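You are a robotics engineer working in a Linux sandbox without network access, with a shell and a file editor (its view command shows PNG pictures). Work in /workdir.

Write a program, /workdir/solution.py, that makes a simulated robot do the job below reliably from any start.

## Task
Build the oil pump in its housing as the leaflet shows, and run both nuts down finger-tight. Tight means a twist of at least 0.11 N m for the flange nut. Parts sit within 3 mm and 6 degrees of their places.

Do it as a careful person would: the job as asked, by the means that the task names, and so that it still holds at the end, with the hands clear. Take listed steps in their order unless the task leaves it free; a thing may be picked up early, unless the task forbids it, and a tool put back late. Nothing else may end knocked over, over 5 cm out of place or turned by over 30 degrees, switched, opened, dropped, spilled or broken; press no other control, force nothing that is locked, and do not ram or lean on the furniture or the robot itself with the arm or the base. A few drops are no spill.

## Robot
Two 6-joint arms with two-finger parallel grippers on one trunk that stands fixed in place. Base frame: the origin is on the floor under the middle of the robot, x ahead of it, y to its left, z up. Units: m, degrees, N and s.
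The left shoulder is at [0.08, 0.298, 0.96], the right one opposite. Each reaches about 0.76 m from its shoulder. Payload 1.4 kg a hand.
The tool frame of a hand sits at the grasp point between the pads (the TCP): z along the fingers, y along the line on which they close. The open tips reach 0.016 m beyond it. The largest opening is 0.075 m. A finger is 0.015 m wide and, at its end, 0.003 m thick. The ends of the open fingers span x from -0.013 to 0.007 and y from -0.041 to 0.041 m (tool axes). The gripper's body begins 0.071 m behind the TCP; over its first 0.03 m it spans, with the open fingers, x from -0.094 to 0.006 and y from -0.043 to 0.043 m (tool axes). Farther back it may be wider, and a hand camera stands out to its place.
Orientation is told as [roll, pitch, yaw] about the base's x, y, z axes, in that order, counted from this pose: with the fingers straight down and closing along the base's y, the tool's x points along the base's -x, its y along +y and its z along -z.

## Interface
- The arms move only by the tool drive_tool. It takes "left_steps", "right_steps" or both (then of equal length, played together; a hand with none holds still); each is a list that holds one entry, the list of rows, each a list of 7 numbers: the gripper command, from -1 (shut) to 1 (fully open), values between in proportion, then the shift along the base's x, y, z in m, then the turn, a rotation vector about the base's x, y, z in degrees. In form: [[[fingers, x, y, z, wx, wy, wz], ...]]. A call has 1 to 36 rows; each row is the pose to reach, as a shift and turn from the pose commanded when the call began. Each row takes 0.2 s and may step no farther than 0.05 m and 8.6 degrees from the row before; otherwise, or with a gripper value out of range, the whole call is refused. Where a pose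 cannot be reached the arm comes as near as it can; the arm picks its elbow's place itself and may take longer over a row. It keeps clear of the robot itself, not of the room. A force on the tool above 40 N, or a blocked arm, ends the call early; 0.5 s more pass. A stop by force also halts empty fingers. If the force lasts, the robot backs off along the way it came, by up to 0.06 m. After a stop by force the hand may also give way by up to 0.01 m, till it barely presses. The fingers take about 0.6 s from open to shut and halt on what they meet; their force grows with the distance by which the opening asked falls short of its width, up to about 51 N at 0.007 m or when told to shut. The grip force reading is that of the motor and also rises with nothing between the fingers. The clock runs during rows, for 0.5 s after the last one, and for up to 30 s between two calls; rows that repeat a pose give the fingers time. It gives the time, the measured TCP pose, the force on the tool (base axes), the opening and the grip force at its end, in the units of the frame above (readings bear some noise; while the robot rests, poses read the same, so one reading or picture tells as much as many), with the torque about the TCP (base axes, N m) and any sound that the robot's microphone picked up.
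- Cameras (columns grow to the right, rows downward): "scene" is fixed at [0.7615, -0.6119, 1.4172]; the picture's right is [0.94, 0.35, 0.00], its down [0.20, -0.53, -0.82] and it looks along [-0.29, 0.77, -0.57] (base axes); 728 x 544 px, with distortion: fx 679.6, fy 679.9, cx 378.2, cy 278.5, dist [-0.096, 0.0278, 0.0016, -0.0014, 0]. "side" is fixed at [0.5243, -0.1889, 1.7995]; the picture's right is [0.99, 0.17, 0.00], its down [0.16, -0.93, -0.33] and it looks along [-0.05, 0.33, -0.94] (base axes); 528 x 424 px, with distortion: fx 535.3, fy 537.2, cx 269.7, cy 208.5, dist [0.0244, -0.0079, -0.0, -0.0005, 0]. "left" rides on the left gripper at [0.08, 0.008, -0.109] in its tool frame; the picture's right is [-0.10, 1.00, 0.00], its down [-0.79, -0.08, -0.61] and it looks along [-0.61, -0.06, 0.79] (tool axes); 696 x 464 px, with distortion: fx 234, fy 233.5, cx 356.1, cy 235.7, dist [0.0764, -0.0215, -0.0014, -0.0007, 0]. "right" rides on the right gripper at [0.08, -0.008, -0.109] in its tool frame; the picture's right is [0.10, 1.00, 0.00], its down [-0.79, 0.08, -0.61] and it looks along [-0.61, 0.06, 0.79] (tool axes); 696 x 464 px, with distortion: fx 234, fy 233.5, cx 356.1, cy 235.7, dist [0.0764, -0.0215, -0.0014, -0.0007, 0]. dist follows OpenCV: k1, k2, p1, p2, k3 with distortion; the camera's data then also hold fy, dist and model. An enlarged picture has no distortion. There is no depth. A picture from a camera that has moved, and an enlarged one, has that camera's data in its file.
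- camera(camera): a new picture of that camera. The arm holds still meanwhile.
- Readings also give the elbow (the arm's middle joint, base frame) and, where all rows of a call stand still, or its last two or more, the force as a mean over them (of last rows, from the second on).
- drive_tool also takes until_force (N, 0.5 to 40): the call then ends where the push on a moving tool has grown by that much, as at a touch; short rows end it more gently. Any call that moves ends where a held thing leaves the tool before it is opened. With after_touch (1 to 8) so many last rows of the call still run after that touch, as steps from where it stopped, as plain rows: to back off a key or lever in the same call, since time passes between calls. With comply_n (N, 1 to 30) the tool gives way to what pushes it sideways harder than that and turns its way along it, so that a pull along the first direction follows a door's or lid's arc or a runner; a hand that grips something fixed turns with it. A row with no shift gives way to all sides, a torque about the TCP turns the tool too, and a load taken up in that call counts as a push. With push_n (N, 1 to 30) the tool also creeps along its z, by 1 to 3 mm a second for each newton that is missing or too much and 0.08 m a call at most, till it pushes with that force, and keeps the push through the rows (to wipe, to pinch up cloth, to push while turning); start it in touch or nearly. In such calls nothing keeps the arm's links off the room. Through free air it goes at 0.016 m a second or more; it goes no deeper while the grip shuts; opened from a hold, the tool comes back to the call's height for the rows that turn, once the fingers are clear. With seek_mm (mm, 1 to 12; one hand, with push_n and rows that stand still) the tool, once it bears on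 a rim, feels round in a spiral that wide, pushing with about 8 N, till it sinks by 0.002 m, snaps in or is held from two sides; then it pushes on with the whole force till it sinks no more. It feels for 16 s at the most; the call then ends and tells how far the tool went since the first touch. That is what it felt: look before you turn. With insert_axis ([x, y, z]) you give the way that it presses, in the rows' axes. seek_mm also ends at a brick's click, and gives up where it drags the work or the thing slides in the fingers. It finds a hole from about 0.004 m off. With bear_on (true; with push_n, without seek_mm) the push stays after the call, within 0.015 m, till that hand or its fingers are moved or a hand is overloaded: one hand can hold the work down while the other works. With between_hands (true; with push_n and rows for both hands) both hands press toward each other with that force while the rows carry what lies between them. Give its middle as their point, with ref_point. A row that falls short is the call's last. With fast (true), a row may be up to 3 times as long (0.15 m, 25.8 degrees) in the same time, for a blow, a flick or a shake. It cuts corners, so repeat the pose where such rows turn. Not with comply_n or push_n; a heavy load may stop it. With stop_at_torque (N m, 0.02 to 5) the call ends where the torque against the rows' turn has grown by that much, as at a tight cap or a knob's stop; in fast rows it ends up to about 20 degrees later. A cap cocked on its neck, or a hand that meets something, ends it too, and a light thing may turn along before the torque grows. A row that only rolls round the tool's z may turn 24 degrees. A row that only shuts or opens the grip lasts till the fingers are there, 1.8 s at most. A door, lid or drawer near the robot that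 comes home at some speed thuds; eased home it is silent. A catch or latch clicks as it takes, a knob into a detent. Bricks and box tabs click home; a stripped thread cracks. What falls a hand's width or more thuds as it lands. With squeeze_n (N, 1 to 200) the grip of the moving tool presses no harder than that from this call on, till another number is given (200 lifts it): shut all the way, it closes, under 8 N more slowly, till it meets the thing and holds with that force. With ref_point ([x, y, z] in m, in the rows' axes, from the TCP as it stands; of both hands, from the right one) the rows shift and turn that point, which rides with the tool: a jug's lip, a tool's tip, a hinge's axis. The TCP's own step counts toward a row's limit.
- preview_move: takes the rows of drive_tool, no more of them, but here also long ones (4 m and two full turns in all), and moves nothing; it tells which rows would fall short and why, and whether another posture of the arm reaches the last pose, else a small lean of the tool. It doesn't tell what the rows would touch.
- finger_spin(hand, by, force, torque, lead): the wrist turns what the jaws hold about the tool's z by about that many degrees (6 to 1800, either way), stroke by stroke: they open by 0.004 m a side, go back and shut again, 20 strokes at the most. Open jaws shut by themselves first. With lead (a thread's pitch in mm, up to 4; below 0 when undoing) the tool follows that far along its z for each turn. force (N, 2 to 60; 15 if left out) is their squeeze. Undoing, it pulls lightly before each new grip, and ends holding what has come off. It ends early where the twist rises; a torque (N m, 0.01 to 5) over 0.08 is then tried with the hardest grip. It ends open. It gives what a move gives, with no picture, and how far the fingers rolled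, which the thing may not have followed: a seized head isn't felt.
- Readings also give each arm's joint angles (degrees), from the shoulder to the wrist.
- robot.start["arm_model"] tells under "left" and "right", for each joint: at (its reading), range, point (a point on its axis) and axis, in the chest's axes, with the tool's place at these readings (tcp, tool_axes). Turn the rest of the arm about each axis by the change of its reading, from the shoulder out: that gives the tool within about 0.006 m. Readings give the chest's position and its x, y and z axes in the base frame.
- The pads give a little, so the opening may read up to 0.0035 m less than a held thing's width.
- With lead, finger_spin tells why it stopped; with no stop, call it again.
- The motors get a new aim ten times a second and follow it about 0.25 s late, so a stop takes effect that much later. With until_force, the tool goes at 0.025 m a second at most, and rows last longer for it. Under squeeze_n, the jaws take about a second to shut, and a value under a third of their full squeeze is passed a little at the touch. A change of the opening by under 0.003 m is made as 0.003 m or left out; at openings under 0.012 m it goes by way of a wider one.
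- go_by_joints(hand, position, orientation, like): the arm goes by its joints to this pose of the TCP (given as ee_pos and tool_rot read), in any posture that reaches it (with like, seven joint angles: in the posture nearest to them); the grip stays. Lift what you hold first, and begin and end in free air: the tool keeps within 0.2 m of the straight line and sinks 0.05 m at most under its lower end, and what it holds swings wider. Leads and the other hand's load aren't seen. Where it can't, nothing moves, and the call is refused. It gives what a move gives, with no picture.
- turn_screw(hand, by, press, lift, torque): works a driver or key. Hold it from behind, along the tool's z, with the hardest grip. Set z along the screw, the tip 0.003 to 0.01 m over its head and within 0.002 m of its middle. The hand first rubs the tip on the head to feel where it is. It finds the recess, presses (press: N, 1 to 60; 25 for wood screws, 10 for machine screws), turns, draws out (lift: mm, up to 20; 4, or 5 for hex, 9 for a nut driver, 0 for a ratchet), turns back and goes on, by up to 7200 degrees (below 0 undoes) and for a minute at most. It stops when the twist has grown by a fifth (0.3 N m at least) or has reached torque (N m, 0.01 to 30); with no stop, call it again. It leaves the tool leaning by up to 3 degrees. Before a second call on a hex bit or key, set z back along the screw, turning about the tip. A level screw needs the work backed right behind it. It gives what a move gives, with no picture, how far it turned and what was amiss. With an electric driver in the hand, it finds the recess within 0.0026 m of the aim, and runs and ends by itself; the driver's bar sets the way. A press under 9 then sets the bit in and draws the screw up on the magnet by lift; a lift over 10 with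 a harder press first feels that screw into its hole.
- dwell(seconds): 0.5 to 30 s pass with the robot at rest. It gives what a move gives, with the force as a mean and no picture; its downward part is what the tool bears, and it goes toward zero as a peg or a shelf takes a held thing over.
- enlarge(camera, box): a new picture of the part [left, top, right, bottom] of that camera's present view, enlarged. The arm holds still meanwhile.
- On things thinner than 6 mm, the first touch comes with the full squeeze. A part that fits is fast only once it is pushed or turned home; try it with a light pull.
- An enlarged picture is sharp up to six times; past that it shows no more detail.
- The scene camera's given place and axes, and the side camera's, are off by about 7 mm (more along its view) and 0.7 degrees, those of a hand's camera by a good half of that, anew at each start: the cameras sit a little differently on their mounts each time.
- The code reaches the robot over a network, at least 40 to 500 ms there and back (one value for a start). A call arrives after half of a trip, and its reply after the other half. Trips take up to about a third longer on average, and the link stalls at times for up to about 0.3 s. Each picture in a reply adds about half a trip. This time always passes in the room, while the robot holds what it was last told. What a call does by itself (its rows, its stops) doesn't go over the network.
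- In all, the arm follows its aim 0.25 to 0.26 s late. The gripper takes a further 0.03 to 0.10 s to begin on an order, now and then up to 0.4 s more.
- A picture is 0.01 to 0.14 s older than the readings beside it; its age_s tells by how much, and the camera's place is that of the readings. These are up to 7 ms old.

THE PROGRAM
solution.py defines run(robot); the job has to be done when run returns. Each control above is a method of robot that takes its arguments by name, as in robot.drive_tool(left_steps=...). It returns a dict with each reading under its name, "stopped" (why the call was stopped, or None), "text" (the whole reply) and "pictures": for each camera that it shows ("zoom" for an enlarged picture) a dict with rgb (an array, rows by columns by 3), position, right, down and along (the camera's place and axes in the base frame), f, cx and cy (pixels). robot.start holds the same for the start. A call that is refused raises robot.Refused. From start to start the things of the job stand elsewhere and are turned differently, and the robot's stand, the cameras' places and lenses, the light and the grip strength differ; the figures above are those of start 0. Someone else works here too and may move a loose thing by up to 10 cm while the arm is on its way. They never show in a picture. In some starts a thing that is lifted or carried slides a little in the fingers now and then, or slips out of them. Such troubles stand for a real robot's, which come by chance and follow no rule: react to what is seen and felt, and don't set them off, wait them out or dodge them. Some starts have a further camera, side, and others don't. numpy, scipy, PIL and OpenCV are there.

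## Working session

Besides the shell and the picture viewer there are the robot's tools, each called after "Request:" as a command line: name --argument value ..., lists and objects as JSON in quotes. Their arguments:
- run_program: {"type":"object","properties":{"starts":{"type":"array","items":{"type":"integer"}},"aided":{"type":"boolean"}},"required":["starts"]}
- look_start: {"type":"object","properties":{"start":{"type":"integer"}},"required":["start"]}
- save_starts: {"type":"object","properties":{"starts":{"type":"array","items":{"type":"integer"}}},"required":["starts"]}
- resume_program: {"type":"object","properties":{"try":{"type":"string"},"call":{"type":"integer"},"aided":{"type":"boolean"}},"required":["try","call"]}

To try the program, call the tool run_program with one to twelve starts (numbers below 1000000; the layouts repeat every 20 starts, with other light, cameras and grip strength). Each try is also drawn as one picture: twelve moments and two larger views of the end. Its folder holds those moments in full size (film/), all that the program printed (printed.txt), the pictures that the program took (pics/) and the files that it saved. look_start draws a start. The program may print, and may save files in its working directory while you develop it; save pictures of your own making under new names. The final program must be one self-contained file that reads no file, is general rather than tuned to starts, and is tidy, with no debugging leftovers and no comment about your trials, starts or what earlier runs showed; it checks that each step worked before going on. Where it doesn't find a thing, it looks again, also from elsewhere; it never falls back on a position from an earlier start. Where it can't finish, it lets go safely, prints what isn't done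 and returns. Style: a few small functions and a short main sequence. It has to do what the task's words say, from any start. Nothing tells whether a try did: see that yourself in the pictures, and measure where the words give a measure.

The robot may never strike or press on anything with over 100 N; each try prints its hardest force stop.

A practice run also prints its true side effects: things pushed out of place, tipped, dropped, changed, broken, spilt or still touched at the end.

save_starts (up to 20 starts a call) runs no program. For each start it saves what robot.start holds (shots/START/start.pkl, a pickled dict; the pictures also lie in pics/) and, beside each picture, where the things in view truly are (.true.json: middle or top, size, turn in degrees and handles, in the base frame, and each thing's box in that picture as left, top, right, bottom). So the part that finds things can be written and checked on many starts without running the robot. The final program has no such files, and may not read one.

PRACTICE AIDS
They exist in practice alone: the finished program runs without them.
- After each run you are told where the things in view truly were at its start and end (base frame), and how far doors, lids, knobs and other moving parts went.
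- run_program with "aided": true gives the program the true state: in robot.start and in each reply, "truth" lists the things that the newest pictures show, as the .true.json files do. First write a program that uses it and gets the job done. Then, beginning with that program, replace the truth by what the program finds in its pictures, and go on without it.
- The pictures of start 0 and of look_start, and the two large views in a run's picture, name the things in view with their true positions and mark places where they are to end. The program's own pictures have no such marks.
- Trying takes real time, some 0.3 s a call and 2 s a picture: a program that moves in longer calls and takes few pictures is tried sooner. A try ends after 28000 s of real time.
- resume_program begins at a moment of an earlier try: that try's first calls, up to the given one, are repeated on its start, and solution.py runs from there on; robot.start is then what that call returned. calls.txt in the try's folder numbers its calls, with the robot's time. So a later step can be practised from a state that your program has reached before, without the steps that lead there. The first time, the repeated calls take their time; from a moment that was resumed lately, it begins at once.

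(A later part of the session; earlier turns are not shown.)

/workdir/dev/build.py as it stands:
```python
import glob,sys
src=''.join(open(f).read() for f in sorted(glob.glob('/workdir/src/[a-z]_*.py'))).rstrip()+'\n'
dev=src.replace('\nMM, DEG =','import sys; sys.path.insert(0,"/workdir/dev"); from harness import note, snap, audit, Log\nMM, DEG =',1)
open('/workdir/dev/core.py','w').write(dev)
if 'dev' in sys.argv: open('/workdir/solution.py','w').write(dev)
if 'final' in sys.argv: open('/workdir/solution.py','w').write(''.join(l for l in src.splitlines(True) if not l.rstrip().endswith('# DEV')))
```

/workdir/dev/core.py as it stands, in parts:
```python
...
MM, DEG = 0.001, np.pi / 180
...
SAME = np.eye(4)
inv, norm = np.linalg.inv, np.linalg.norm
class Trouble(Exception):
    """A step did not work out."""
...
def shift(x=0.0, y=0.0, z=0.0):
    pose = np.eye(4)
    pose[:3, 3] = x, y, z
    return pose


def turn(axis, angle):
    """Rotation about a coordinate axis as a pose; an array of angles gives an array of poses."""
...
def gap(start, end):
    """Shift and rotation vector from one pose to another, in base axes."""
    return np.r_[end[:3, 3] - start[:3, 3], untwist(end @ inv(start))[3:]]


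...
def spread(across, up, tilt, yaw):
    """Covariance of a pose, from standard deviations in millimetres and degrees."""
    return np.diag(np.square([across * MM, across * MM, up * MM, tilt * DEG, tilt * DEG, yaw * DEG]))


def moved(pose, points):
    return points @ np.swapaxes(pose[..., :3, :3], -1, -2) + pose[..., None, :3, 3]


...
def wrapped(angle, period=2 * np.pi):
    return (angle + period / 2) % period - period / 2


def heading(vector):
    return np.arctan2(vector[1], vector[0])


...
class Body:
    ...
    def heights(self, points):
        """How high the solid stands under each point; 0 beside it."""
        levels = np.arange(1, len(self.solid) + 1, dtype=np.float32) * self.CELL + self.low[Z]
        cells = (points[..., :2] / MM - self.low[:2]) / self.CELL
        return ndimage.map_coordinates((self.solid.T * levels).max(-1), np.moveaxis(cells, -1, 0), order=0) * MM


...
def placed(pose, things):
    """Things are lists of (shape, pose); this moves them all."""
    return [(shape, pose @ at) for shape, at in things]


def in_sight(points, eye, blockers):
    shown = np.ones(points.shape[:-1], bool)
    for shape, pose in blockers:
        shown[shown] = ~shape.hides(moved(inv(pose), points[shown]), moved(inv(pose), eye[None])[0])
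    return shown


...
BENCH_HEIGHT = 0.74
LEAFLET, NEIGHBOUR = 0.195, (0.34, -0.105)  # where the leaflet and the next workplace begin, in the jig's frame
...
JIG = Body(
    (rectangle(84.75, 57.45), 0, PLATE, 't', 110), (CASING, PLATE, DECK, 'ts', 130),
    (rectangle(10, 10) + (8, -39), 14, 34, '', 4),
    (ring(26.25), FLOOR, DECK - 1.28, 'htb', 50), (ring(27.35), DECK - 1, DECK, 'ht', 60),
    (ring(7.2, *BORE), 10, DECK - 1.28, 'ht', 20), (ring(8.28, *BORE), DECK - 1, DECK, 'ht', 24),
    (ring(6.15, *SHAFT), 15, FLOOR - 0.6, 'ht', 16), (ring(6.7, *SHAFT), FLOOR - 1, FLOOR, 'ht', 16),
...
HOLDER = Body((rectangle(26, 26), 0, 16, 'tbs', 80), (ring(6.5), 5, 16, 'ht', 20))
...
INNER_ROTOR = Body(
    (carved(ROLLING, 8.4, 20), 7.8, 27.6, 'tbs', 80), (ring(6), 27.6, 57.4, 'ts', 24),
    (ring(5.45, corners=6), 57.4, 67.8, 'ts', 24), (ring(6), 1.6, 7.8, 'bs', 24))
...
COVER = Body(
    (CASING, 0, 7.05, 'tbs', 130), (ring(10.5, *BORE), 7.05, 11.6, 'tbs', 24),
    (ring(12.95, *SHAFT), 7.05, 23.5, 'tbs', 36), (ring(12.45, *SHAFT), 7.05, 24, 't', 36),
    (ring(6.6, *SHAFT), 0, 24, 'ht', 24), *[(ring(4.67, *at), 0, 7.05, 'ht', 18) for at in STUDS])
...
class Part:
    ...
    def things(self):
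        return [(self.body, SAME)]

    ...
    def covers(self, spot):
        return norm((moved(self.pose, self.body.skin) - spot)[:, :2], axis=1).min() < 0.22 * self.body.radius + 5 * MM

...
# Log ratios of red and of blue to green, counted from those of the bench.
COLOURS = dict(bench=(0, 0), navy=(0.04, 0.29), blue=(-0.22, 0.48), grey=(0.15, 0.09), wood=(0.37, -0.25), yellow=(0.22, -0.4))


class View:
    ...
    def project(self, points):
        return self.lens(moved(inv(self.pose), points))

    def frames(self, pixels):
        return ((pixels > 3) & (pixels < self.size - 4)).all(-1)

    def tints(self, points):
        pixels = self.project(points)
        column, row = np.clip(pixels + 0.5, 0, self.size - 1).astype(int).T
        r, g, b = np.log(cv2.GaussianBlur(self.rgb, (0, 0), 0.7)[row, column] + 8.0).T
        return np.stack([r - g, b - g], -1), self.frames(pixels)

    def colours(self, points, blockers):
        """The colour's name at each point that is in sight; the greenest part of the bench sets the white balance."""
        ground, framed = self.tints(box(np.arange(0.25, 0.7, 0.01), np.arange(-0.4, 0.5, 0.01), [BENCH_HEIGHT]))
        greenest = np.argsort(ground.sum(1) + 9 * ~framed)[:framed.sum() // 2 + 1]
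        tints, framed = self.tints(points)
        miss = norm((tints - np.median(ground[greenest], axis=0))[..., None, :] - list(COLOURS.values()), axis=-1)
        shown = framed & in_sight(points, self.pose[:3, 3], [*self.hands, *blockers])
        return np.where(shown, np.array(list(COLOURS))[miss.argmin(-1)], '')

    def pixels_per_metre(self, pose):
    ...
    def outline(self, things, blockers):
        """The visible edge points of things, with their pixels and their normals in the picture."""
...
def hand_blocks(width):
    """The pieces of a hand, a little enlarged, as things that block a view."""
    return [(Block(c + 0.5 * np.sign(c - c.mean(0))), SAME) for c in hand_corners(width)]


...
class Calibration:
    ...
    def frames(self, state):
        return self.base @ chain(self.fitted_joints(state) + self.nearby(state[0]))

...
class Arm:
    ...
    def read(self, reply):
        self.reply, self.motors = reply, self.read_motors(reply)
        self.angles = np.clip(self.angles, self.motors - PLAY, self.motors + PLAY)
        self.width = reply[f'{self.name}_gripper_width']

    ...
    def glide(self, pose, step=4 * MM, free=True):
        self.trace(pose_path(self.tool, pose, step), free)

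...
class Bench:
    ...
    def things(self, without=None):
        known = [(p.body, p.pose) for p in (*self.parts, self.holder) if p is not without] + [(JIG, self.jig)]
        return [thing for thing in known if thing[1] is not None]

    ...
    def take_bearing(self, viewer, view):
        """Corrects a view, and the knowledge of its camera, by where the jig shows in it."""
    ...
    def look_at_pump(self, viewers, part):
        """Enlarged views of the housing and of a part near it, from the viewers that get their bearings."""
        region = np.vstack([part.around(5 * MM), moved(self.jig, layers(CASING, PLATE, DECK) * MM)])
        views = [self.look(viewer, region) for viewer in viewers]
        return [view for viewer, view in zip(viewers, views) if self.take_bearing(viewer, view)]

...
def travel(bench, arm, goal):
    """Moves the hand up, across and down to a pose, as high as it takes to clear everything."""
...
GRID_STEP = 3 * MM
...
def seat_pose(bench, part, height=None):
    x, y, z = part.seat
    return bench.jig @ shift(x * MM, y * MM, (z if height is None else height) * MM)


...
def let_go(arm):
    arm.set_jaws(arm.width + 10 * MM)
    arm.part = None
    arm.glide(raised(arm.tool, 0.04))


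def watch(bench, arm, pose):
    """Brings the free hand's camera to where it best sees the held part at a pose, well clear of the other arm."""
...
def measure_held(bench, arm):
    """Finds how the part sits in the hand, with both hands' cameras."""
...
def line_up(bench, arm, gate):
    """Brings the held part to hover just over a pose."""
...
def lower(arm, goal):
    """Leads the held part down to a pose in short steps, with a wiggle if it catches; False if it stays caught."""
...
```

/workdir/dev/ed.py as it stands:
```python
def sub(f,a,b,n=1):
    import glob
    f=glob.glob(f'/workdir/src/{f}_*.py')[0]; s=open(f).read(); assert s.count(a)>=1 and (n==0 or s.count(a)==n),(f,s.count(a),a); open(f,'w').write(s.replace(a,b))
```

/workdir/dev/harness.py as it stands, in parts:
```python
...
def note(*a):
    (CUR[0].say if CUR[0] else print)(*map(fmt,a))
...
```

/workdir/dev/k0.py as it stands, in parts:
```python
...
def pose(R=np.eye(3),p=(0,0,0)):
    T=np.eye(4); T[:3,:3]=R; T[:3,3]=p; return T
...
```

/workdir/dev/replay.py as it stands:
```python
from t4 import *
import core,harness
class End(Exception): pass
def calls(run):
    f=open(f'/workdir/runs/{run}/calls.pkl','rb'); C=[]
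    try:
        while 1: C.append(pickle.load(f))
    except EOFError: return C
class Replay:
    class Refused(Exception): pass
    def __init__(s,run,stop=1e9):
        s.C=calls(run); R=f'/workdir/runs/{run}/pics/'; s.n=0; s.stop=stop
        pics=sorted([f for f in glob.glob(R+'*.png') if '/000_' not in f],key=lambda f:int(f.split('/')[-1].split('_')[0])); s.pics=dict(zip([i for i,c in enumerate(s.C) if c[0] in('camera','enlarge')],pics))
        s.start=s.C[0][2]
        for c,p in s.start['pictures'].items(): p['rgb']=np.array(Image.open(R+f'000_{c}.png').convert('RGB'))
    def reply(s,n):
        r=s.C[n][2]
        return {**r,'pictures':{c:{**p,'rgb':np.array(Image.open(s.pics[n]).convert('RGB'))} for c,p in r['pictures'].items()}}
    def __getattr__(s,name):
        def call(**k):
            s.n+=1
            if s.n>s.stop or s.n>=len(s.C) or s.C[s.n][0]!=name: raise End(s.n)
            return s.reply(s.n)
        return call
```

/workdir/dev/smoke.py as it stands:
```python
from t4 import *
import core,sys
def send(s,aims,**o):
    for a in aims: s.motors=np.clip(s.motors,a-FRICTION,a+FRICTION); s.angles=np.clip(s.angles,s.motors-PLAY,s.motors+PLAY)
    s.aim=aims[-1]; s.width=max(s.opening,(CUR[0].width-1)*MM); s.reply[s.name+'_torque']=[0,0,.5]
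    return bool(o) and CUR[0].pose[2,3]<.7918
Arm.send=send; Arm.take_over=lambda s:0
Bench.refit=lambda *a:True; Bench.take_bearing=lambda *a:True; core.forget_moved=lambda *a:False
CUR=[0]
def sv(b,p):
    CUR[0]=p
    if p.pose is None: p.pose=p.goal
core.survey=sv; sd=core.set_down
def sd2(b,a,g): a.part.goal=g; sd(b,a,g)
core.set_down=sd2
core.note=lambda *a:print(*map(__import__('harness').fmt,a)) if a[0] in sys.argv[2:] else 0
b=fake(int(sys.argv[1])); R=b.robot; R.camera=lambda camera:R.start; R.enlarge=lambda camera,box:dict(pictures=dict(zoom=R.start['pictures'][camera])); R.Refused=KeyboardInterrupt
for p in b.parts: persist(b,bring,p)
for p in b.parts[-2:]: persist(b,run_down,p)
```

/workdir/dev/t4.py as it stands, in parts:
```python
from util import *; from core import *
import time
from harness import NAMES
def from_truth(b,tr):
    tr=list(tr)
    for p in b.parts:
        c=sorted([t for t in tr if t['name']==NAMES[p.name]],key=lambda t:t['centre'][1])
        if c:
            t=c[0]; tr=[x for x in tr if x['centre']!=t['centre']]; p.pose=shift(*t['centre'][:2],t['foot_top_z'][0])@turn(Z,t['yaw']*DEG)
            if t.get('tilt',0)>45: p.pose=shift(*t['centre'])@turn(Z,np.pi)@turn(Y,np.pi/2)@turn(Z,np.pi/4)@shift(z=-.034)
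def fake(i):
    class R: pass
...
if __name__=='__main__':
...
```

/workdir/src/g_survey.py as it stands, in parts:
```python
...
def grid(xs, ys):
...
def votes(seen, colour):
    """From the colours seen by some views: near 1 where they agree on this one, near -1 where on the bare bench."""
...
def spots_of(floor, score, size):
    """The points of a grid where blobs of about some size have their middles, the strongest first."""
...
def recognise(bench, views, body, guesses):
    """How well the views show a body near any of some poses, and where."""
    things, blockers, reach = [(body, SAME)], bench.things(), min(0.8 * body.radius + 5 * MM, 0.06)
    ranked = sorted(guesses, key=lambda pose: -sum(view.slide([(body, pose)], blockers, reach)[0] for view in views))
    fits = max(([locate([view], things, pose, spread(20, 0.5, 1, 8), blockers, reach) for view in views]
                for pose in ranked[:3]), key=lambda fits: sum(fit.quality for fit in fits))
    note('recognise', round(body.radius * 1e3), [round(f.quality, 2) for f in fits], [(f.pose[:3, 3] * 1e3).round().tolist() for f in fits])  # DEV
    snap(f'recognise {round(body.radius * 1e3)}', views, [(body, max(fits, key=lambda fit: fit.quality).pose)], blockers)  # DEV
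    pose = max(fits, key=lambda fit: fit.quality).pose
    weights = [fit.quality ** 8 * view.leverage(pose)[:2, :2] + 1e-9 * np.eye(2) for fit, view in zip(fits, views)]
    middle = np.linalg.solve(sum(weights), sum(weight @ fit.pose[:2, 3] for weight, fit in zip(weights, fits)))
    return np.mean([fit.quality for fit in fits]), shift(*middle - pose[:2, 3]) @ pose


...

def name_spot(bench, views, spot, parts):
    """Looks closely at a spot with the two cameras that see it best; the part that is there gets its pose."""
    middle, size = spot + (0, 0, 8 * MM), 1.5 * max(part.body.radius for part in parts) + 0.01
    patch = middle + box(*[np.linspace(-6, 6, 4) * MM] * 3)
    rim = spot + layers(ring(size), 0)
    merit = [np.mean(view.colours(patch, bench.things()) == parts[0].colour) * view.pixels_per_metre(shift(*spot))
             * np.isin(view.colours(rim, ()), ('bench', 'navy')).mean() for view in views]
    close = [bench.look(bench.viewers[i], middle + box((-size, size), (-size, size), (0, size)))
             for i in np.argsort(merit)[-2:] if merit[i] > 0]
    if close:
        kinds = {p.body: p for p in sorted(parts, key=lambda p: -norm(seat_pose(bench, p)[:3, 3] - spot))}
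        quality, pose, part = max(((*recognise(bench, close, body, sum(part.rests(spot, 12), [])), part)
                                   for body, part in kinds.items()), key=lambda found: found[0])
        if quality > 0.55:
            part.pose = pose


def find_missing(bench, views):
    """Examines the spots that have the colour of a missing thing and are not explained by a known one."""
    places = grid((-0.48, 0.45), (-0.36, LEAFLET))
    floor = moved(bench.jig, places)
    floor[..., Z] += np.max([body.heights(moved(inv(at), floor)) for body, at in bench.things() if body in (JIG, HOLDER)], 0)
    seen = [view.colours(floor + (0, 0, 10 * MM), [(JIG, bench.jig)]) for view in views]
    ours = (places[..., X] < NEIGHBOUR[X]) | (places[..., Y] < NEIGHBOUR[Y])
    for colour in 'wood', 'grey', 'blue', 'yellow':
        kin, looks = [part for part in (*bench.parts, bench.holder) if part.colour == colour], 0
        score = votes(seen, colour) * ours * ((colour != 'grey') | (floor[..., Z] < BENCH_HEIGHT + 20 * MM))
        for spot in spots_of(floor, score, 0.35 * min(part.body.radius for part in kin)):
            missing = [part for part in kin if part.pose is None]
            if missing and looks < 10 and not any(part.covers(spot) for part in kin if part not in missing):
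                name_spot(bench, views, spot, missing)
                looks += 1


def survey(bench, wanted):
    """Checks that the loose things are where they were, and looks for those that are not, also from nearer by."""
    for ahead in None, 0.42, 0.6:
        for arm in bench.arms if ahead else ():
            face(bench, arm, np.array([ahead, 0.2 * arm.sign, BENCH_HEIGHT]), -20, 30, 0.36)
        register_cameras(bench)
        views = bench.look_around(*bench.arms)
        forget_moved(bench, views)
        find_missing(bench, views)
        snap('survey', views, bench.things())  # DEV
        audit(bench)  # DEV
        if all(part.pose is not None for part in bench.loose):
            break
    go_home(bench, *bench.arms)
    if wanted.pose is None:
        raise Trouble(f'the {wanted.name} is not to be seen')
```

View /workdir/view/a.png

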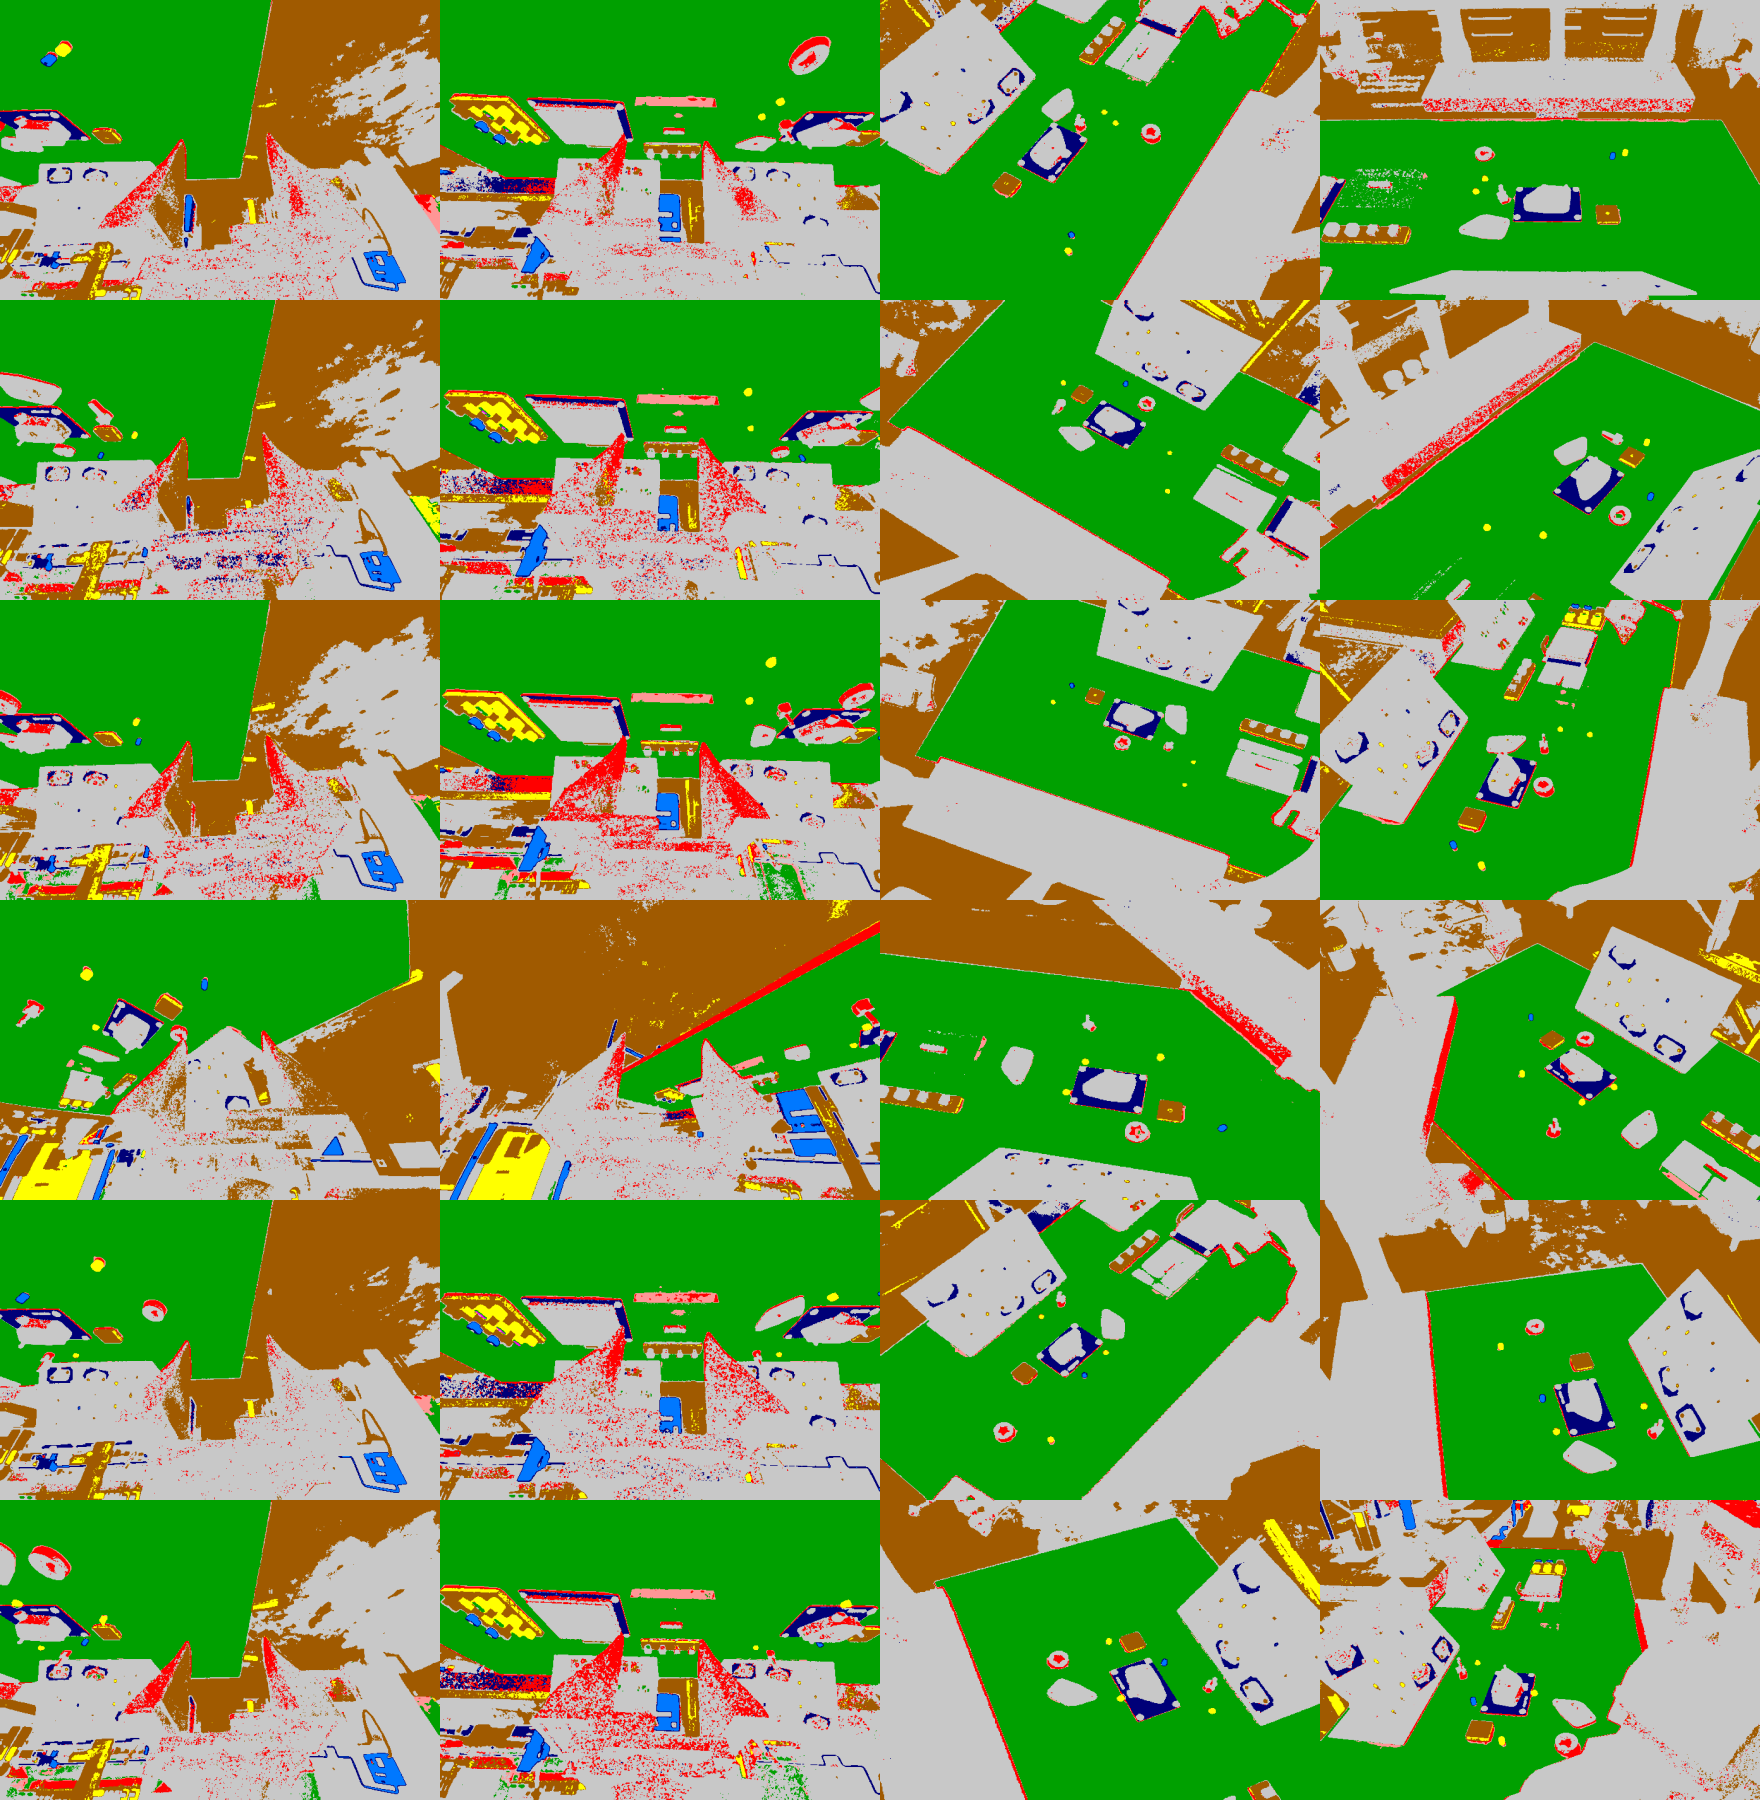

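```bash
cd /workdir/dev; python - <<'E'
from ed import sub
sub('c','''    def tints(self, points):
        pixels = self.project(points)
        column, row = np.clip(pixels + 0.5, 0, self.size - 1).astype(int).T
        r, g, b = np.log(cv2.GaussianBlur(self.rgb, (0, 0), 0.7)[row, column] + 8.0).T
        return np.stack([r - g, b - g], -1), self.frames(pixels)
''','''    def tints(self, points):
        """Red to green, blue to green and green at some points, as logarithms, and which points are in the picture."""
        pixels = self.project(points)
        column, row = np.clip(pixels + 0.5, 0, self.size - 1).astype(int).T
        r, g, b = np.log(cv2.GaussianBlur(self.rgb, (0, 0), 0.7)[row, column] + 8.0).T
        return np.stack([r - g, b - g, g], -1), self.frames(pixels)
''')
sub('c','''        greenest = np.argsort(ground.sum(1) + 9 * ~framed)[:framed.sum() // 2 + 1]
        tints, framed = self.tints(points)
        miss = norm((tints - np.median(ground[greenest], axis=0))[..., None, :] - list(COLOURS.values()), axis=-1)
        shown = framed & in_sight(points, self.pose[:3, 3], [*self.hands, *blockers])
        return np.where(shown, np.array(list(COLOURS))[miss.argmin(-1)], '')
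''','''        greenest = np.argsort(ground[:, :2].sum(1) + 9 * ~framed)[:framed.sum() // 2 + 1]
        tints, framed = self.tints(points)
        tints -= np.median(ground[greenest], axis=0)
        names = np.array(list(COLOURS))[norm(tints[..., None, :2] - list(COLOURS.values()), axis=-1).argmin(-1)]
        names[(names == 'bench') & (tints[..., 2] < DARK)] = 'grey'
        return np.where(framed & in_sight(points, self.pose[:3, 3], [*self.hands, *blockers]), names, '')
''')
sub('c','''wood=(0.37, -0.25), yellow=(0.22, -0.4))
''','''wood=(0.37, -0.25), yellow=(0.22, -0.4))
DARK = -0.35  # steel that mirrors the bench has its tint, but is at least this much darker
''')
sub('g','''    note('recognise', round''','''    note('recognise', round''')
sub('g','''    return np.mean([fit.quality for fit in fits]), shift(*middle - pose[:2, 3]) @ pose
''','''    shown, whole = (sum(len(view.outline([(body, pose)], some)[0]) for view in views) for some in (blockers, ()))
    return np.mean([fit.quality for fit in fits]) * (shown > 0.5 * whole), shift(*middle - pose[:2, 3]) @ pose
''')
s=open('/workdir/src/g_survey.py').read()
a=s.index('def find_missing'); b=s.index('def survey')
s=s[:a]+'''def unexplained_spots(bench, views, colour, size):
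    """Where the views show blobs of a colour on this workplace that no known thing accounts for."""
    places = grid((-0.48, 0.45), (-0.36, LEAFLET))
    floor = moved(bench.jig, places)
    floor[..., Z] += np.max([body.heights(moved(inv(at), floor)) for body, at in bench.things() if body in (JIG, HOLDER)], 0)
    probes = floor + (0, 0, 10 * MM)
    rays = [probes - view.pose[:3, 3] for view in views]
    seen = np.array([view.colours(probes - 9 * MM * ray / ray[..., Z:], bench.things()) for view, ray in zip(views, rays)])
    bare = (seen == 'bench').any(0)
    on_bench = np.any([np.minimum(bare.cumsum(i), bare.sum(i, keepdims=True) - bare.cumsum(i)) > 9 for i in (0, 1)], 0)
    ours = (places[..., X] < NEIGHBOUR[X]) | (places[..., Y] < NEIGHBOUR[Y])
    stands_out = (colour != 'grey') | (floor[..., Z] < BENCH_HEIGHT + 20 * MM)
    return spots_of(floor, votes(seen, colour) * on_bench * ours * stands_out, size)


def find_missing(bench, views, enough):
    """Examines the spots that have the colour of a missing thing."""
    for colour in 'wood', 'grey', 'blue', 'yellow':
        kin = [part for part in bench.loose if part.colour == colour and part.pose is None]
        for spot in unexplained_spots(bench, views, colour, 0.25 * min(p.body.radius for p in kin))[:10] if kin else ():
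            missing = [part for part in kin if part.pose is None]
            if missing and not any(part.covers(spot) for part in kin if part not in missing):
                name_spot(bench, views, spot, missing, enough)


'''+s[b:]
open('/workdir/src/g_survey.py','w').write(s)
sub('g','def name_spot(bench, views, spot, parts):','def name_spot(bench, views, spot, parts, enough):')
sub('g','if quality > 0.55:','if quality > enough:')
sub('g','    for ahead in None, 0.42, 0.6:','    for ahead, enough in (None, 0.7), (0.42, 0.65), (0.6, 0.55):')
sub('g','find_missing(bench, views)\n','find_missing(bench, views, enough)\n')
E
python build.py; cat > t10.py <<'E'
from replay import *
import util,os
sc=[None]
core.note=lambda *a:sc.__setitem__(0,a[1]); core.snap=lambda *a:None
if not os.path.exists('sv40.pkl'):
    S={}
    for i in range(40):
        b=fake(i); views=[]
        for p in b.loose: p.pose=None
        for c in b.cameras:
            v=c.lens
            for a in b.arms: v.hands+=placed(a.tool,hand_blocks(a.width))
            if b.take_bearing(c,v): views.append(v)
        b.robot=None
        for a in b.arms: a.robot=None
        for v in views: v.cache={}
        S[f'start{i}']=(b,views)
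    pickle.dump(S,open('sv40.pkl','wb'))
S={**pickle.load(open('sv14.pkl','rb')),**pickle.load(open('sv40.pkl','rb'))}
for run,(b,views) in S.items():
    i=int(run.split('start')[1]); T=fake(i); print(run,len(views),end=' '); t0=time.time()
    if not views: print(); continue
    b.holder.pose=b.jig@shift(-.15,.0405)
    for col,size in ('grey',.007),('yellow',.003):
        P={p.name[:2]:moved(b.jig@inv(T.jig)@p.pose,p.body.skin) for p in T.parts if p.pose is not None and p.colour==col}
        sp=unexplained_spots(b,views,col,size); last=[]
        for s,k in list(zip(sp,sc[0]))[:7 if col=='grey' else 4]:
            n=[n for n,q in P.items() if norm((q-s)[:,:2],axis=1).min()<.012]
            if n and n[0] in last: continue
            last+=n; print(f"{n[0] if n else '?'}{k*100:.0f}",end=' ')
        print('|',end=' ')
    print(round(time.time()-t0,1))
E
python t10.py
```

```text
014_start5 4 co89 ou86 in80 ?35 ?33 | pl82 fi79 se79 ?26 | 3.3
014_start14 4 co87 ?85 ou82 in81 ?44 ?32 ?23 | pl83 fi78 se76 ?16 | 3.1
014_start17 4 co89 ou88 in75 ?46 ?31 ?26 | pl83 fi70 se67 ?40 | 3.5
014_start20 4 co89 ou84 in82 ?30 ?29 ?21 ?17 | pl84 fi83 se79 ?27 | 3.3
014_start22 4 co86 ou86 in77 ?47 ?34 ?28 ?25 | pl83 se80 fi79 ?18 | 3.1
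014_start28 4 ou86 co82 in73 ?59 ?42 ?27 ?25 | se84 pl83 fi74 ?23 | 3.0
start0 2 ?80 ?80 ?80 co80 ?80 | pl79 se79 fi79 ?23 | 1.5
start1 2 co80 | pl78 se76 fi75 ?18 | 1.3
start2 2 co80 ou80 in71 ?42 ?42 ?38 ?33 | pl78 fi68 se68 | 1.2
start3 2 co80 ou76 in70 ?61 ?39 ?37 | pl77 se77 fi76 | 1.3
start4 2 co80 ou80 in62 ?59 ?43 ?31 ?22 | pl79 se73 fi73 ?44 | 1.5
start5 2 ?80 ou80 co80 ?80 in76 ?75 ?72 | pl79 se76 fi73 ?34 | 1.4
start6 2 co80 ?80 in75 ?60 ?59 ?54 | pl77 fi77 se76 ?61 | 1.2
start7 2 co80 ou80 in75 ?52 | pl79 se72 fi70 ?25 | 1.3
start8 2 co80 ou80 in74 ?44 ?32 ?28 ?28 | pl78 se75 fi75 ?17 | 1.1
start9 2 co80 ou78 in74 ?66 | pl76 | 1.1
start10 2 co80 ?80 | pl78 fi75 se72 ?18 | 1.2
start11 2 ?80 ou80 co80 in75 ?37 ?28 ?27 | pl79 fi76 se73 ?36 | 1.5
start12 2 ?80 ou80 co78 in78 ?67 ?67 ?67 | pl78 se78 ?52 ?49 | 1.5
start13 2 co80 ou80 in74 ?44 ?40 ?28 ?25 | pl78 se78 fi40 ?11 | 1.7
start14 2 ?80 co80 in76 ou71 ?37 ?29 | pl78 se68 fi67 ?16 | 1.8
start15 2 co80 ou80 in73 ?26 ?25 ?23 | pl79 se74 fi67 ?26 | 1.9
start16 2 ?80 co80 ou80 in77 ?60 ?59 | pl79 se68 fi66 ?46 | 1.7
start17 2 ?80 co80 ou79 in71 ?50 ?40 ?33 | fi72 se72 pl64 ?46 | 1.9
start18 2 co80 ?80 in76 ou72 ?38 ?26 | pl78 se75 fi73 ?14 | 1.9
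start19 2 co80 | pl75 se71 fi67 ?16 | 1.7
start20 2 ?80 co80 ?80 | pl79 fi75 se74 ?13 | 1.8
start21 2 co80 ou80 | pl76 fi71 se69 ?17 | 1.7
start22 2 co80 ou80 in72 ?65 ?43 | pl79 fi75 se74 ?19 | 1.6
start23 2 ?80 ?80 ?80 ?80 ?80 ?80 ?80 | pl78 se73 fi66 ?26 | 1.3
start24 2 co80 ou80 in61 ?39 ?21 ?19 ?18 | pl78 se73 fi73 | 1.4
start25 2 co80 | fi72 se71 pl69 | 1.8
start26 2 co80 ou80 in75 ?65 ?44 ?44 | pl78 fi76 se74 ?21 | 1.8
start27 2 co80 ou80 in73 ?47 ?44 ?37 ?29 | pl79 se64 fi59 | 1.8
start28 2 co80 ou80 ?67 in66 ?59 ?41 ?36 | pl78 se78 fi71 ?25 | 1.7
start29 2 ?80 ou80 co80 in75 ?46 ?40 ?36 | pl79 fi74 se71 ?32 | 2.4
start30 2 co80 ?80 | pl79 se77 fi66 ?35 | 1.8
start31 2 co80 | pl78 se75 fi74 ?17 | 1.9
start32 2 co80 ?80 | pl79 se76 fi71 ?15 | 1.7
start33 2 co80 ou80 in73 ?39 ?34 ?34 ?30 | pl79 se77 fi66 ?26 | 2.0
start34 2 ?80 ou76 in76 ?42 ?33 ?29 ?25 | pl77 fi75 se66 ?28 | 1.7
start35 2 co80 ?80 ou80 in76 ?59 ?58 ?56 | fi78 pl77 se76 ?18 | 1.9
start36 2 ?80 ou80 in73 ?31 ?28 ?27 ?27 | pl78 fi73 se70 ?8 | 1.7
start37 2 ?80 ou80 co80 in73 ?61 ?42 ?20 | pl78 fi77 se67 ?29 | 2.0
start38 2 co80 ou79 in75 ?66 ?55 ?43 | fi77 se76 pl75 ?27 | 2.2
start39 2 ou74 ?73 co67 | pl79 fi77 se75 ?18 | 2.1
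```

```bash
cd /workdir/dev; python - <<'E'
from ed import sub
sub('g','''    score = ndimage.gaussian_filter(score.clip(0), size / GRID_STEP)
''','''    score = ndimage.gaussian_filter(score.clip(0), size / GRID_STEP)
    score += 0.1 * ndimage.gaussian_filter(score, 3 * size / GRID_STEP)
''')
E
python build.py; sed -i 's/min()<.012/min()<.017/' t10.py; python t10.py | cut -d'|' -f1 | paste - - 
```

```text
014_start5 4 co96 ou91 in82 ?36 ?35 ?22 	014_start14 4 co93 ou86 in84 ?46 ?33 ?23 
014_start17 4 co96 ou93 in76 ?48 ?32 ?27 ?26 	014_start20 4 co96 ou89 in85 ?31 ?30 ?21 ?18 
014_start22 4 co93 ou91 in79 ?48 ?35 ?28 ?26 	014_start28 4 ou91 co88 in74 ?60 ?44 ?28 ?26 
start0 2 co87 ou85 in77 ?49 ?48 ?36 ?33 	start1 2 co87 ou84 in74 ?49 ?47 ?45 ?40 
start2 2 co87 ou84 in72 ?44 ?43 ?39 ?34 	start3 2 co87 ou79 in73 ?64 ?41 ?38 ?37 
start4 2 co87 ou85 in64 ?60 ?45 ?32 ?23 	start5 2 co87 ou85 ?84 ?79 in79 ?75 ?53 
start6 2 co87 ou85 in77 ?63 ?62 ?57 ?37 	start7 2 co87 ou85 in77 ?53 ?30 ?29 ?26 
start8 2 co87 ou85 in76 ?45 ?33 ?29 ?28 	start9 2 co87 ou83 in75 ?70 ?65 ?64 ?49 
start10 2 co87 ou85 in77 ?55 ?55 ?52 ?49 	start11 2 co87 ou85 in77 ?39 ?29 ?28 ?24 
start12 2 co87 ou85 in80 ?72 ?44 ?42 	start13 2 co87 ou85 in76 ?45 ?42 ?28 ?25 
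start14 2 co87 in78 ou74 ?39 ?29 ?27 	start15 2 co87 ou85 in75 ?26 ?25 ?24 ?22 
start16 2 co87 ou85 in79 ?62 ?62 ?62 ?40 	start17 2 co87 ou84 in73 ?52 ?41 ?34 ?33 
start18 2 co87 in78 ou76 ?38 ?27 ?26 	start19 2 co87 ou80 ?76 in75 ?74 ?74 ?74 
start20 2 co87 ou82 in78 ?41 ?24 ?21 ?18 	start21 2 co87 ou85 in78 ?61 ?58 ?44 ?28 
start22 2 co87 ou85 in74 ?67 ?44 ?40 ?40 	start23 2 ?88 co87 ou85 in75 ?70 ?69 ?63 
start24 2 co87 ou85 in63 ?40 ?21 ?19 ?18 	start25 2 ?87 co87 ou84 ?83 in79 ?73 ?72 
start26 2 co87 ou84 in77 ?67 ?46 ?46 ?45 	start27 2 co87 ou84 in75 ?48 ?46 ?37 ?30 
start28 2 co87 ou85 ?72 in68 ?61 ?43 ?37 	start29 2 co86 ou85 in77 ?48 ?42 ?37 
start30 2 co87 ou85 in77 ?39 ?32 ?32 ?31 	start31 2 co87 ou84 in75 ?41 ?31 ?27 ?26 
start32 2 co87 ou84 in82 ?62 ?61 ?52 ?44 	start33 2 co87 ou85 in75 ?40 ?35 ?35 ?31 
start34 2 co86 ou80 in79 ?44 ?33 ?30 ?25 	start35 2 co86 ou84 in78 ?61 ?59 ?58 ?55 
start36 2 co87 ou85 in75 ?32 ?29 ?28 ?28 	start37 2 co87 ou85 in75 ?64 ?44 ?20 ?17 
start38 2 co87 ou83 in77 ?69 ?56 ?44 ?39 	start39 2 ou78 ?76 co72 in68 ?62 ?51 
```

```bash
cd /workdir/runs; grep -vE "vote|spots|AT |bearing|recognise" 014_start22/log.txt | awk -F'[][ ]' '$2>=433 && $2<=480' | cut -c1-150; grep -h -B1 -A1 tighten 014_start{5,14,22}/log.txt | grep -E "tighten [0-9]|stroke" | cut -c1-100
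```

```text
[433 794] plan second nut 5.5679 right 6 48 True [0.51 0.02 0.8 ]
[434 806] travel right 0.84 [-0.01  1.52 -1.78  0.1   0.13  0.1 ]
[438 806] refit second nut [0.97] [ 0.36 -1.55 -1.43  0.12  0.13 -1.66]
[442 815] refit second nut [1.] [-1.02  2.86  0.34  0.13  0.1   0.02]
[454 835] at grip [-1.82 -0.61 -2.46 -0.15  0.13 -0.09]
[454 835] TROUBLE the fingers do not get round the second nut
[456 844] travel right 0.84 [ 0.94  0.07 -2.27  0.06  0.11 -0.14]
[462 847] plan second nut 7.3148 right 6 48 True [0.51 0.02 0.8 ]
[463 860] travel right 0.84 [ 3.    2.24  6.17  0.24 -0.77  0.04]
[467 860] refit second nut [0.97] [ 1.14 -1.73  0.67 -0.   -0.08  0.07]
[474 873] refit second nut [0.99] [ 0.04 -0.59  0.08  0.05  0.   -0.17]
[474 873] at grip [ 0.62 -0.61  0.43  0.29 -0.21 -0.22]
[475 875] shut 0.0136 [ 0.25 -0.64  0.44  0.23 -0.05 -0.21]
[477 883] travel right 0.85 [ 4.25  1.57  5.6   0.33 -0.84 -0.22]
[478 888] travel left 0.84 [ 0.31  0.17 -0.54  0.05 -0.03  0.02]
[480 888] refit second nut [0.91 0.76] [-0.32  0.9  -0.13  0.07 -0.07 -0.13]
[626 1158] tighten 2 109.5951 [0.09, 0.1, 0.23] 0.012
[627 1160] tighten 4 107.9602 [0.07, 0.08, 0.28] 0.012
[628 1161] tighten 6 106.0571 [0.0, 0.14, 0.31] 0.012
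[629 1162] tighten 8 104.4919 [-0.03, 0.1, 0.36] 0.012
[630 1163] tighten 10 102.5352 [0.02, 0.01, 0.44] 0.0121
[630 1163] stroke 51.491 119.9297 102.5352 0.0121
[788 1546] tighten 2 69.6255 [0.13, 0.1, 0.25] 0.012
[789 1547] tighten 4 68.1224 [0.16, 0.06, 0.32] 0.012
[790 1548] tighten 6 65.9802 [0.13, 0.03, 0.35] 0.012
[791 1549] tighten 8 63.9699 [0.17, -0.04, 0.38] 0.012
[792 1550] tighten 10 62.1758 [0.07, 0.08, 0.41] 0.012
[793 1551] tighten 12 60.4659 [0.05, -0.03, 0.43] 0.012
[793 1551] stroke 51.6477 120.5592 60.4659 0.012
[810 1435] tighten 2 110.5856 [0.04, 0.18, 0.2] 0.012
[811 1436] tighten 4 109.1463 [0.08, 0.12, 0.29] 0.012
[812 1438] tighten 6 107.2626 [0.09, 0.11, 0.33] 0.012
[813 1439] tighten 8 105.3282 [0.1, 0.18, 0.34] 0.0122
[814 1440] tighten 10 103.5887 [0.05, 0.15, 0.43] 0.0122
[814 1440] stroke 51.6582 120.1942 103.5887 0.0122
[946 1772] tighten 2 69.7804 [0.07, 0.09, 0.24] 0.012
[947 1773] tighten 4 68.0265 [0.14, 0.06, 0.3] 0.012
[948 1774] tighten 6 66.1919 [0.12, 0.09, 0.34] 0.012
[949 1775] tighten 8 64.1779 [0.08, 0.04, 0.32] 0.012
[950 1776] tighten 10 62.6631 [0.05, 0.02, 0.42] 0.012
[951 1778] tighten 12 60.9131 [0.07, 0.09, 0.37] 0.012
[952 1779] tighten 14 58.8209 [0.06, 0.09, 0.42] 0.0122
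[953 1780] tighten 16 56.7969 [-0.01, 0.0, 0.46] 0.0122
[953 1780] stroke 51.822 119.9419 56.7969 0.0122
[653 1343] tighten 2 114.326 [-0.03, 0.14, 0.14] 0.0121
[654 1344] tighten 4 113.0347 [0.09, 0.01, 0.29] 0.0121
[655 1346] tighten 6 111.1598 [-0.01, 0.16, 0.31] 0.0121
[656 1347] tighten 8 109.5587 [0.01, 0.16, 0.37] 0.0121
[657 1348] tighten 10 107.5087 [0.08, 0.07, 0.38] 0.0121
[658 1349] tighten 12 105.5952 [-0.03, 0.15, 0.4] 0.0121
[659 1350] tighten 14 103.8205 [0.06, 0.05, 0.44] 0.0121
[659 1350] stroke 51.4718 121.1454 103.8205 0.0121
[802 1730] tighten 2 92.1806 [0.12, 0.06, 0.28] 0.0121
[803 1731] tighten 4 90.4129 [0.11, 0.08, 0.3] 0.0121
[804 1732] tighten 6 88.6943 [0.12, 0.04, 0.31] 0.0121
[805 1733] tighten 8 86.7884 [0.04, -0.02, 0.32] 0.0121
[806 1734] tighten 10 84.8111 [0.09, 0.09, 0.41] 0.0121
[807 1736] tighten 12 83.2499 [0.07, 0.06, 0.4] 0.0121
[808 1737] tighten 14 81.1155 [0.13, 0.0, 0.49] 0.0121
[808 1737] stroke 51.6504 121.1165 81.1155 0.0121
```

```bash
cd /workdir/dev; python - <<'E'
from ed import sub
sub('h','''    if totals.min() == np.inf:
        raise Trouble(f'the {part.name} cannot''','''    if totals.min() == np.inf:
        part.pose = None
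        raise Trouble(f'the {part.name} cannot''')
sub('i','''def insert(bench, arm, goal):
    """Leads the held part through each of its gates and lets it go; `goal` tells how it is to be turned."""
    part, yaw = arm.part, turn(Z, heading((inv(bench.jig) @ goal)[:, X]))
    travel(bench, arm, seat_pose(bench, part, part.gates[0] + 16) @ yaw @ inv(arm.hold))
    watch(bench, arm, seat_pose(bench, part, part.gates[0]) @ yaw)
    measure_held(bench, arm)
    if part.period <= 60:
        yaw = turn(Z, heading((inv(bench.jig) @ part.pose)[:, X]))
    for gate, depth in zip(part.gates, [*np.subtract(part.gates[:-1], 8), part.release]):
        for _ in range(5):
            line_up(bench, arm, seat_pose(bench, part, gate) @ yaw)
            if lower(arm, seat_pose(bench, part, depth) @ yaw):
                break
        else:
            raise Trouble(f'the {part.name} does not go in')
    let_go(arm)
    part.pose = seat_pose(bench, part) @ turn(Z, heading((inv(bench.jig) @ arm.tool @ arm.hold)[:, X]))
''','''def mesh_angle(bench):
    """How far the inner rotor has to be turned to mesh with the outer one, as that has come to lie."""
    outer, inner = bench.parts[:2]
    views = bench.look_at_pump(bench.arms, outer)
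    outer.pose = best(fit_edges(views, outer.things, seat_pose(bench, outer, yaw=yaw * DEG), spread(0.3, 0.3, 0.3, 10),
                                bench.things(outer)) for yaw in range(0, outer.period, 12)).pose
    note('mesh', bench.yaw_of(outer.pose) / DEG)  # DEV
    return wrapped(bench.yaw_of(outer.pose), outer.period * DEG) * inner.period / outer.period


def insert(bench, arm, goal):
    """Leads the held part through each of its gates and lets it go; `goal` tells how it is to be turned."""
    part, yaw = arm.part, bench.yaw_of(goal)
    travel(bench, arm, seat_pose(bench, part, part.gates[0] + 16, yaw) @ inv(arm.hold))
    watch(bench, arm, seat_pose(bench, part, part.gates[0], yaw))
    measure_held(bench, arm)
    if part.body is INNER_ROTOR:
        yaw += mesh_angle(bench)
    elif not part.keyed:
        yaw = bench.yaw_of(part.pose)
    for gate, depth in zip(part.gates, [*np.subtract(part.gates[:-1], 8), part.release]):
        for _ in range(5):
            line_up(bench, arm, seat_pose(bench, part, gate, yaw))
            if lower(arm, seat_pose(bench, part, depth, yaw)):
                break
        else:
            raise Trouble(f'the {part.name} does not go in')
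    if part.body is INNER_ROTOR:
        arm.glide(seat_pose(bench, part, part.release, bench.yaw_of(goal)) @ inv(arm.hold), free=False)
    part.pose = seat_pose(bench, part, yaw=bench.yaw_of(arm.tool @ arm.hold))
    let_go(arm)
''')
sub('i','if arm.part.period > 60 else','if arm.part.keyed else')
sub('h','part.period if part.period > 60 else 6','part.period if part.keyed else 6')
sub('b','''    def around(self, margin):''','''    @property
    def keyed(self):
        """Whether it matters how the part is turned in its seat."""
        return self.period > 60

    def around(self, margin):''')
sub('h','''def seat_pose(bench, part, height=None):
    x, y, z = part.seat
    return bench.jig @ shift(x * MM, y * MM, (z if height is None else height) * MM)''','''def seat_pose(bench, part, height=None, yaw=0.0):
    x, y, z = part.seat
    return bench.jig @ shift(x * MM, y * MM, (z if height is None else height) * MM) @ turn(Z, yaw)''')
sub('j','seat_pose(self.bench, self.nut, self.height + above) @ turn(Z, angle) @ self.grip','seat_pose(self.bench, self.nut, self.height + above, angle) @ self.grip')
sub('e','''    def things(self, without=None):''','''    def yaw_of(self, pose):
        return heading((inv(self.jig) @ pose)[:, X])

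    def things(self, without=None):''')
sub('c','''def fit_edges(''','''def best(fits):
    return max(fits, key=lambda fit: fit.quality)


def fit_edges(''')
sub('c','return max((fit_edges(views, things, start, cov, blockers, prior=pose) for start in starts), key=lambda f: f.quality)','return best(fit_edges(views, things, start, cov, blockers, prior=pose) for start in starts)')
sub('f','''max((fit_edges([view], things, start, spread(4, 4, 0.3, 0.3), prior=SAME) for start in starts),
              key=lambda f: f.quality)''','best(fit_edges([view], things, start, spread(4, 4, 0.3, 0.3), prior=SAME) for start in starts)')
sub('g','max(fits, key=lambda fit: fit.quality).pose','best(fits).pose',2)
sub('i','''            miss = gap(seat, part.pose)
            return norm(miss[:3]) < 2.5 * MM and norm(miss[3:5]) < 5 * DEG
''','''            miss = gap(seat, part.pose)
            askew = part.body in (INNER_ROTOR, COVER) and abs(wrapped(bench.yaw_of(part.pose) / DEG, part.period)) > 3.5
            return norm(miss[:3]) < 2.5 * MM and norm(miss[3:5]) < 5 * DEG and not askew
''')
E
python build.py dev; python smoke.py 14 plan strokes | tail -12
```

```text
plan outer rotor 3.3255 right 144 36 True [ 0.52 -0.03  0.78]
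plan inner rotor 17.1367 left 132 -42 False [0.32 0.1  0.74]
plan inner rotor 0.9508 right 306 30 True [ 0.52 -0.03  0.76]
plan plunger 2.3129 left 144 36 True [0.54 0.01 0.78]
plan spring 12.2919 left 228 48 True [0.54 0.01 0.78]
plan cover 4.3798 left 288 24 False [0.36 0.   0.74]
plan cover 1.5966 right 96 30 True [ 0.52 -0.03  0.79]
plan first nut 2.3819 right 90 30 True [ 0.54 -0.08  0.8 ]
plan second nut 2.7579 right 30 30 True [0.5  0.02 0.8 ]
strokes 7.4735 1 120 60 36
strokes 7.4657 0 120 0 36
```

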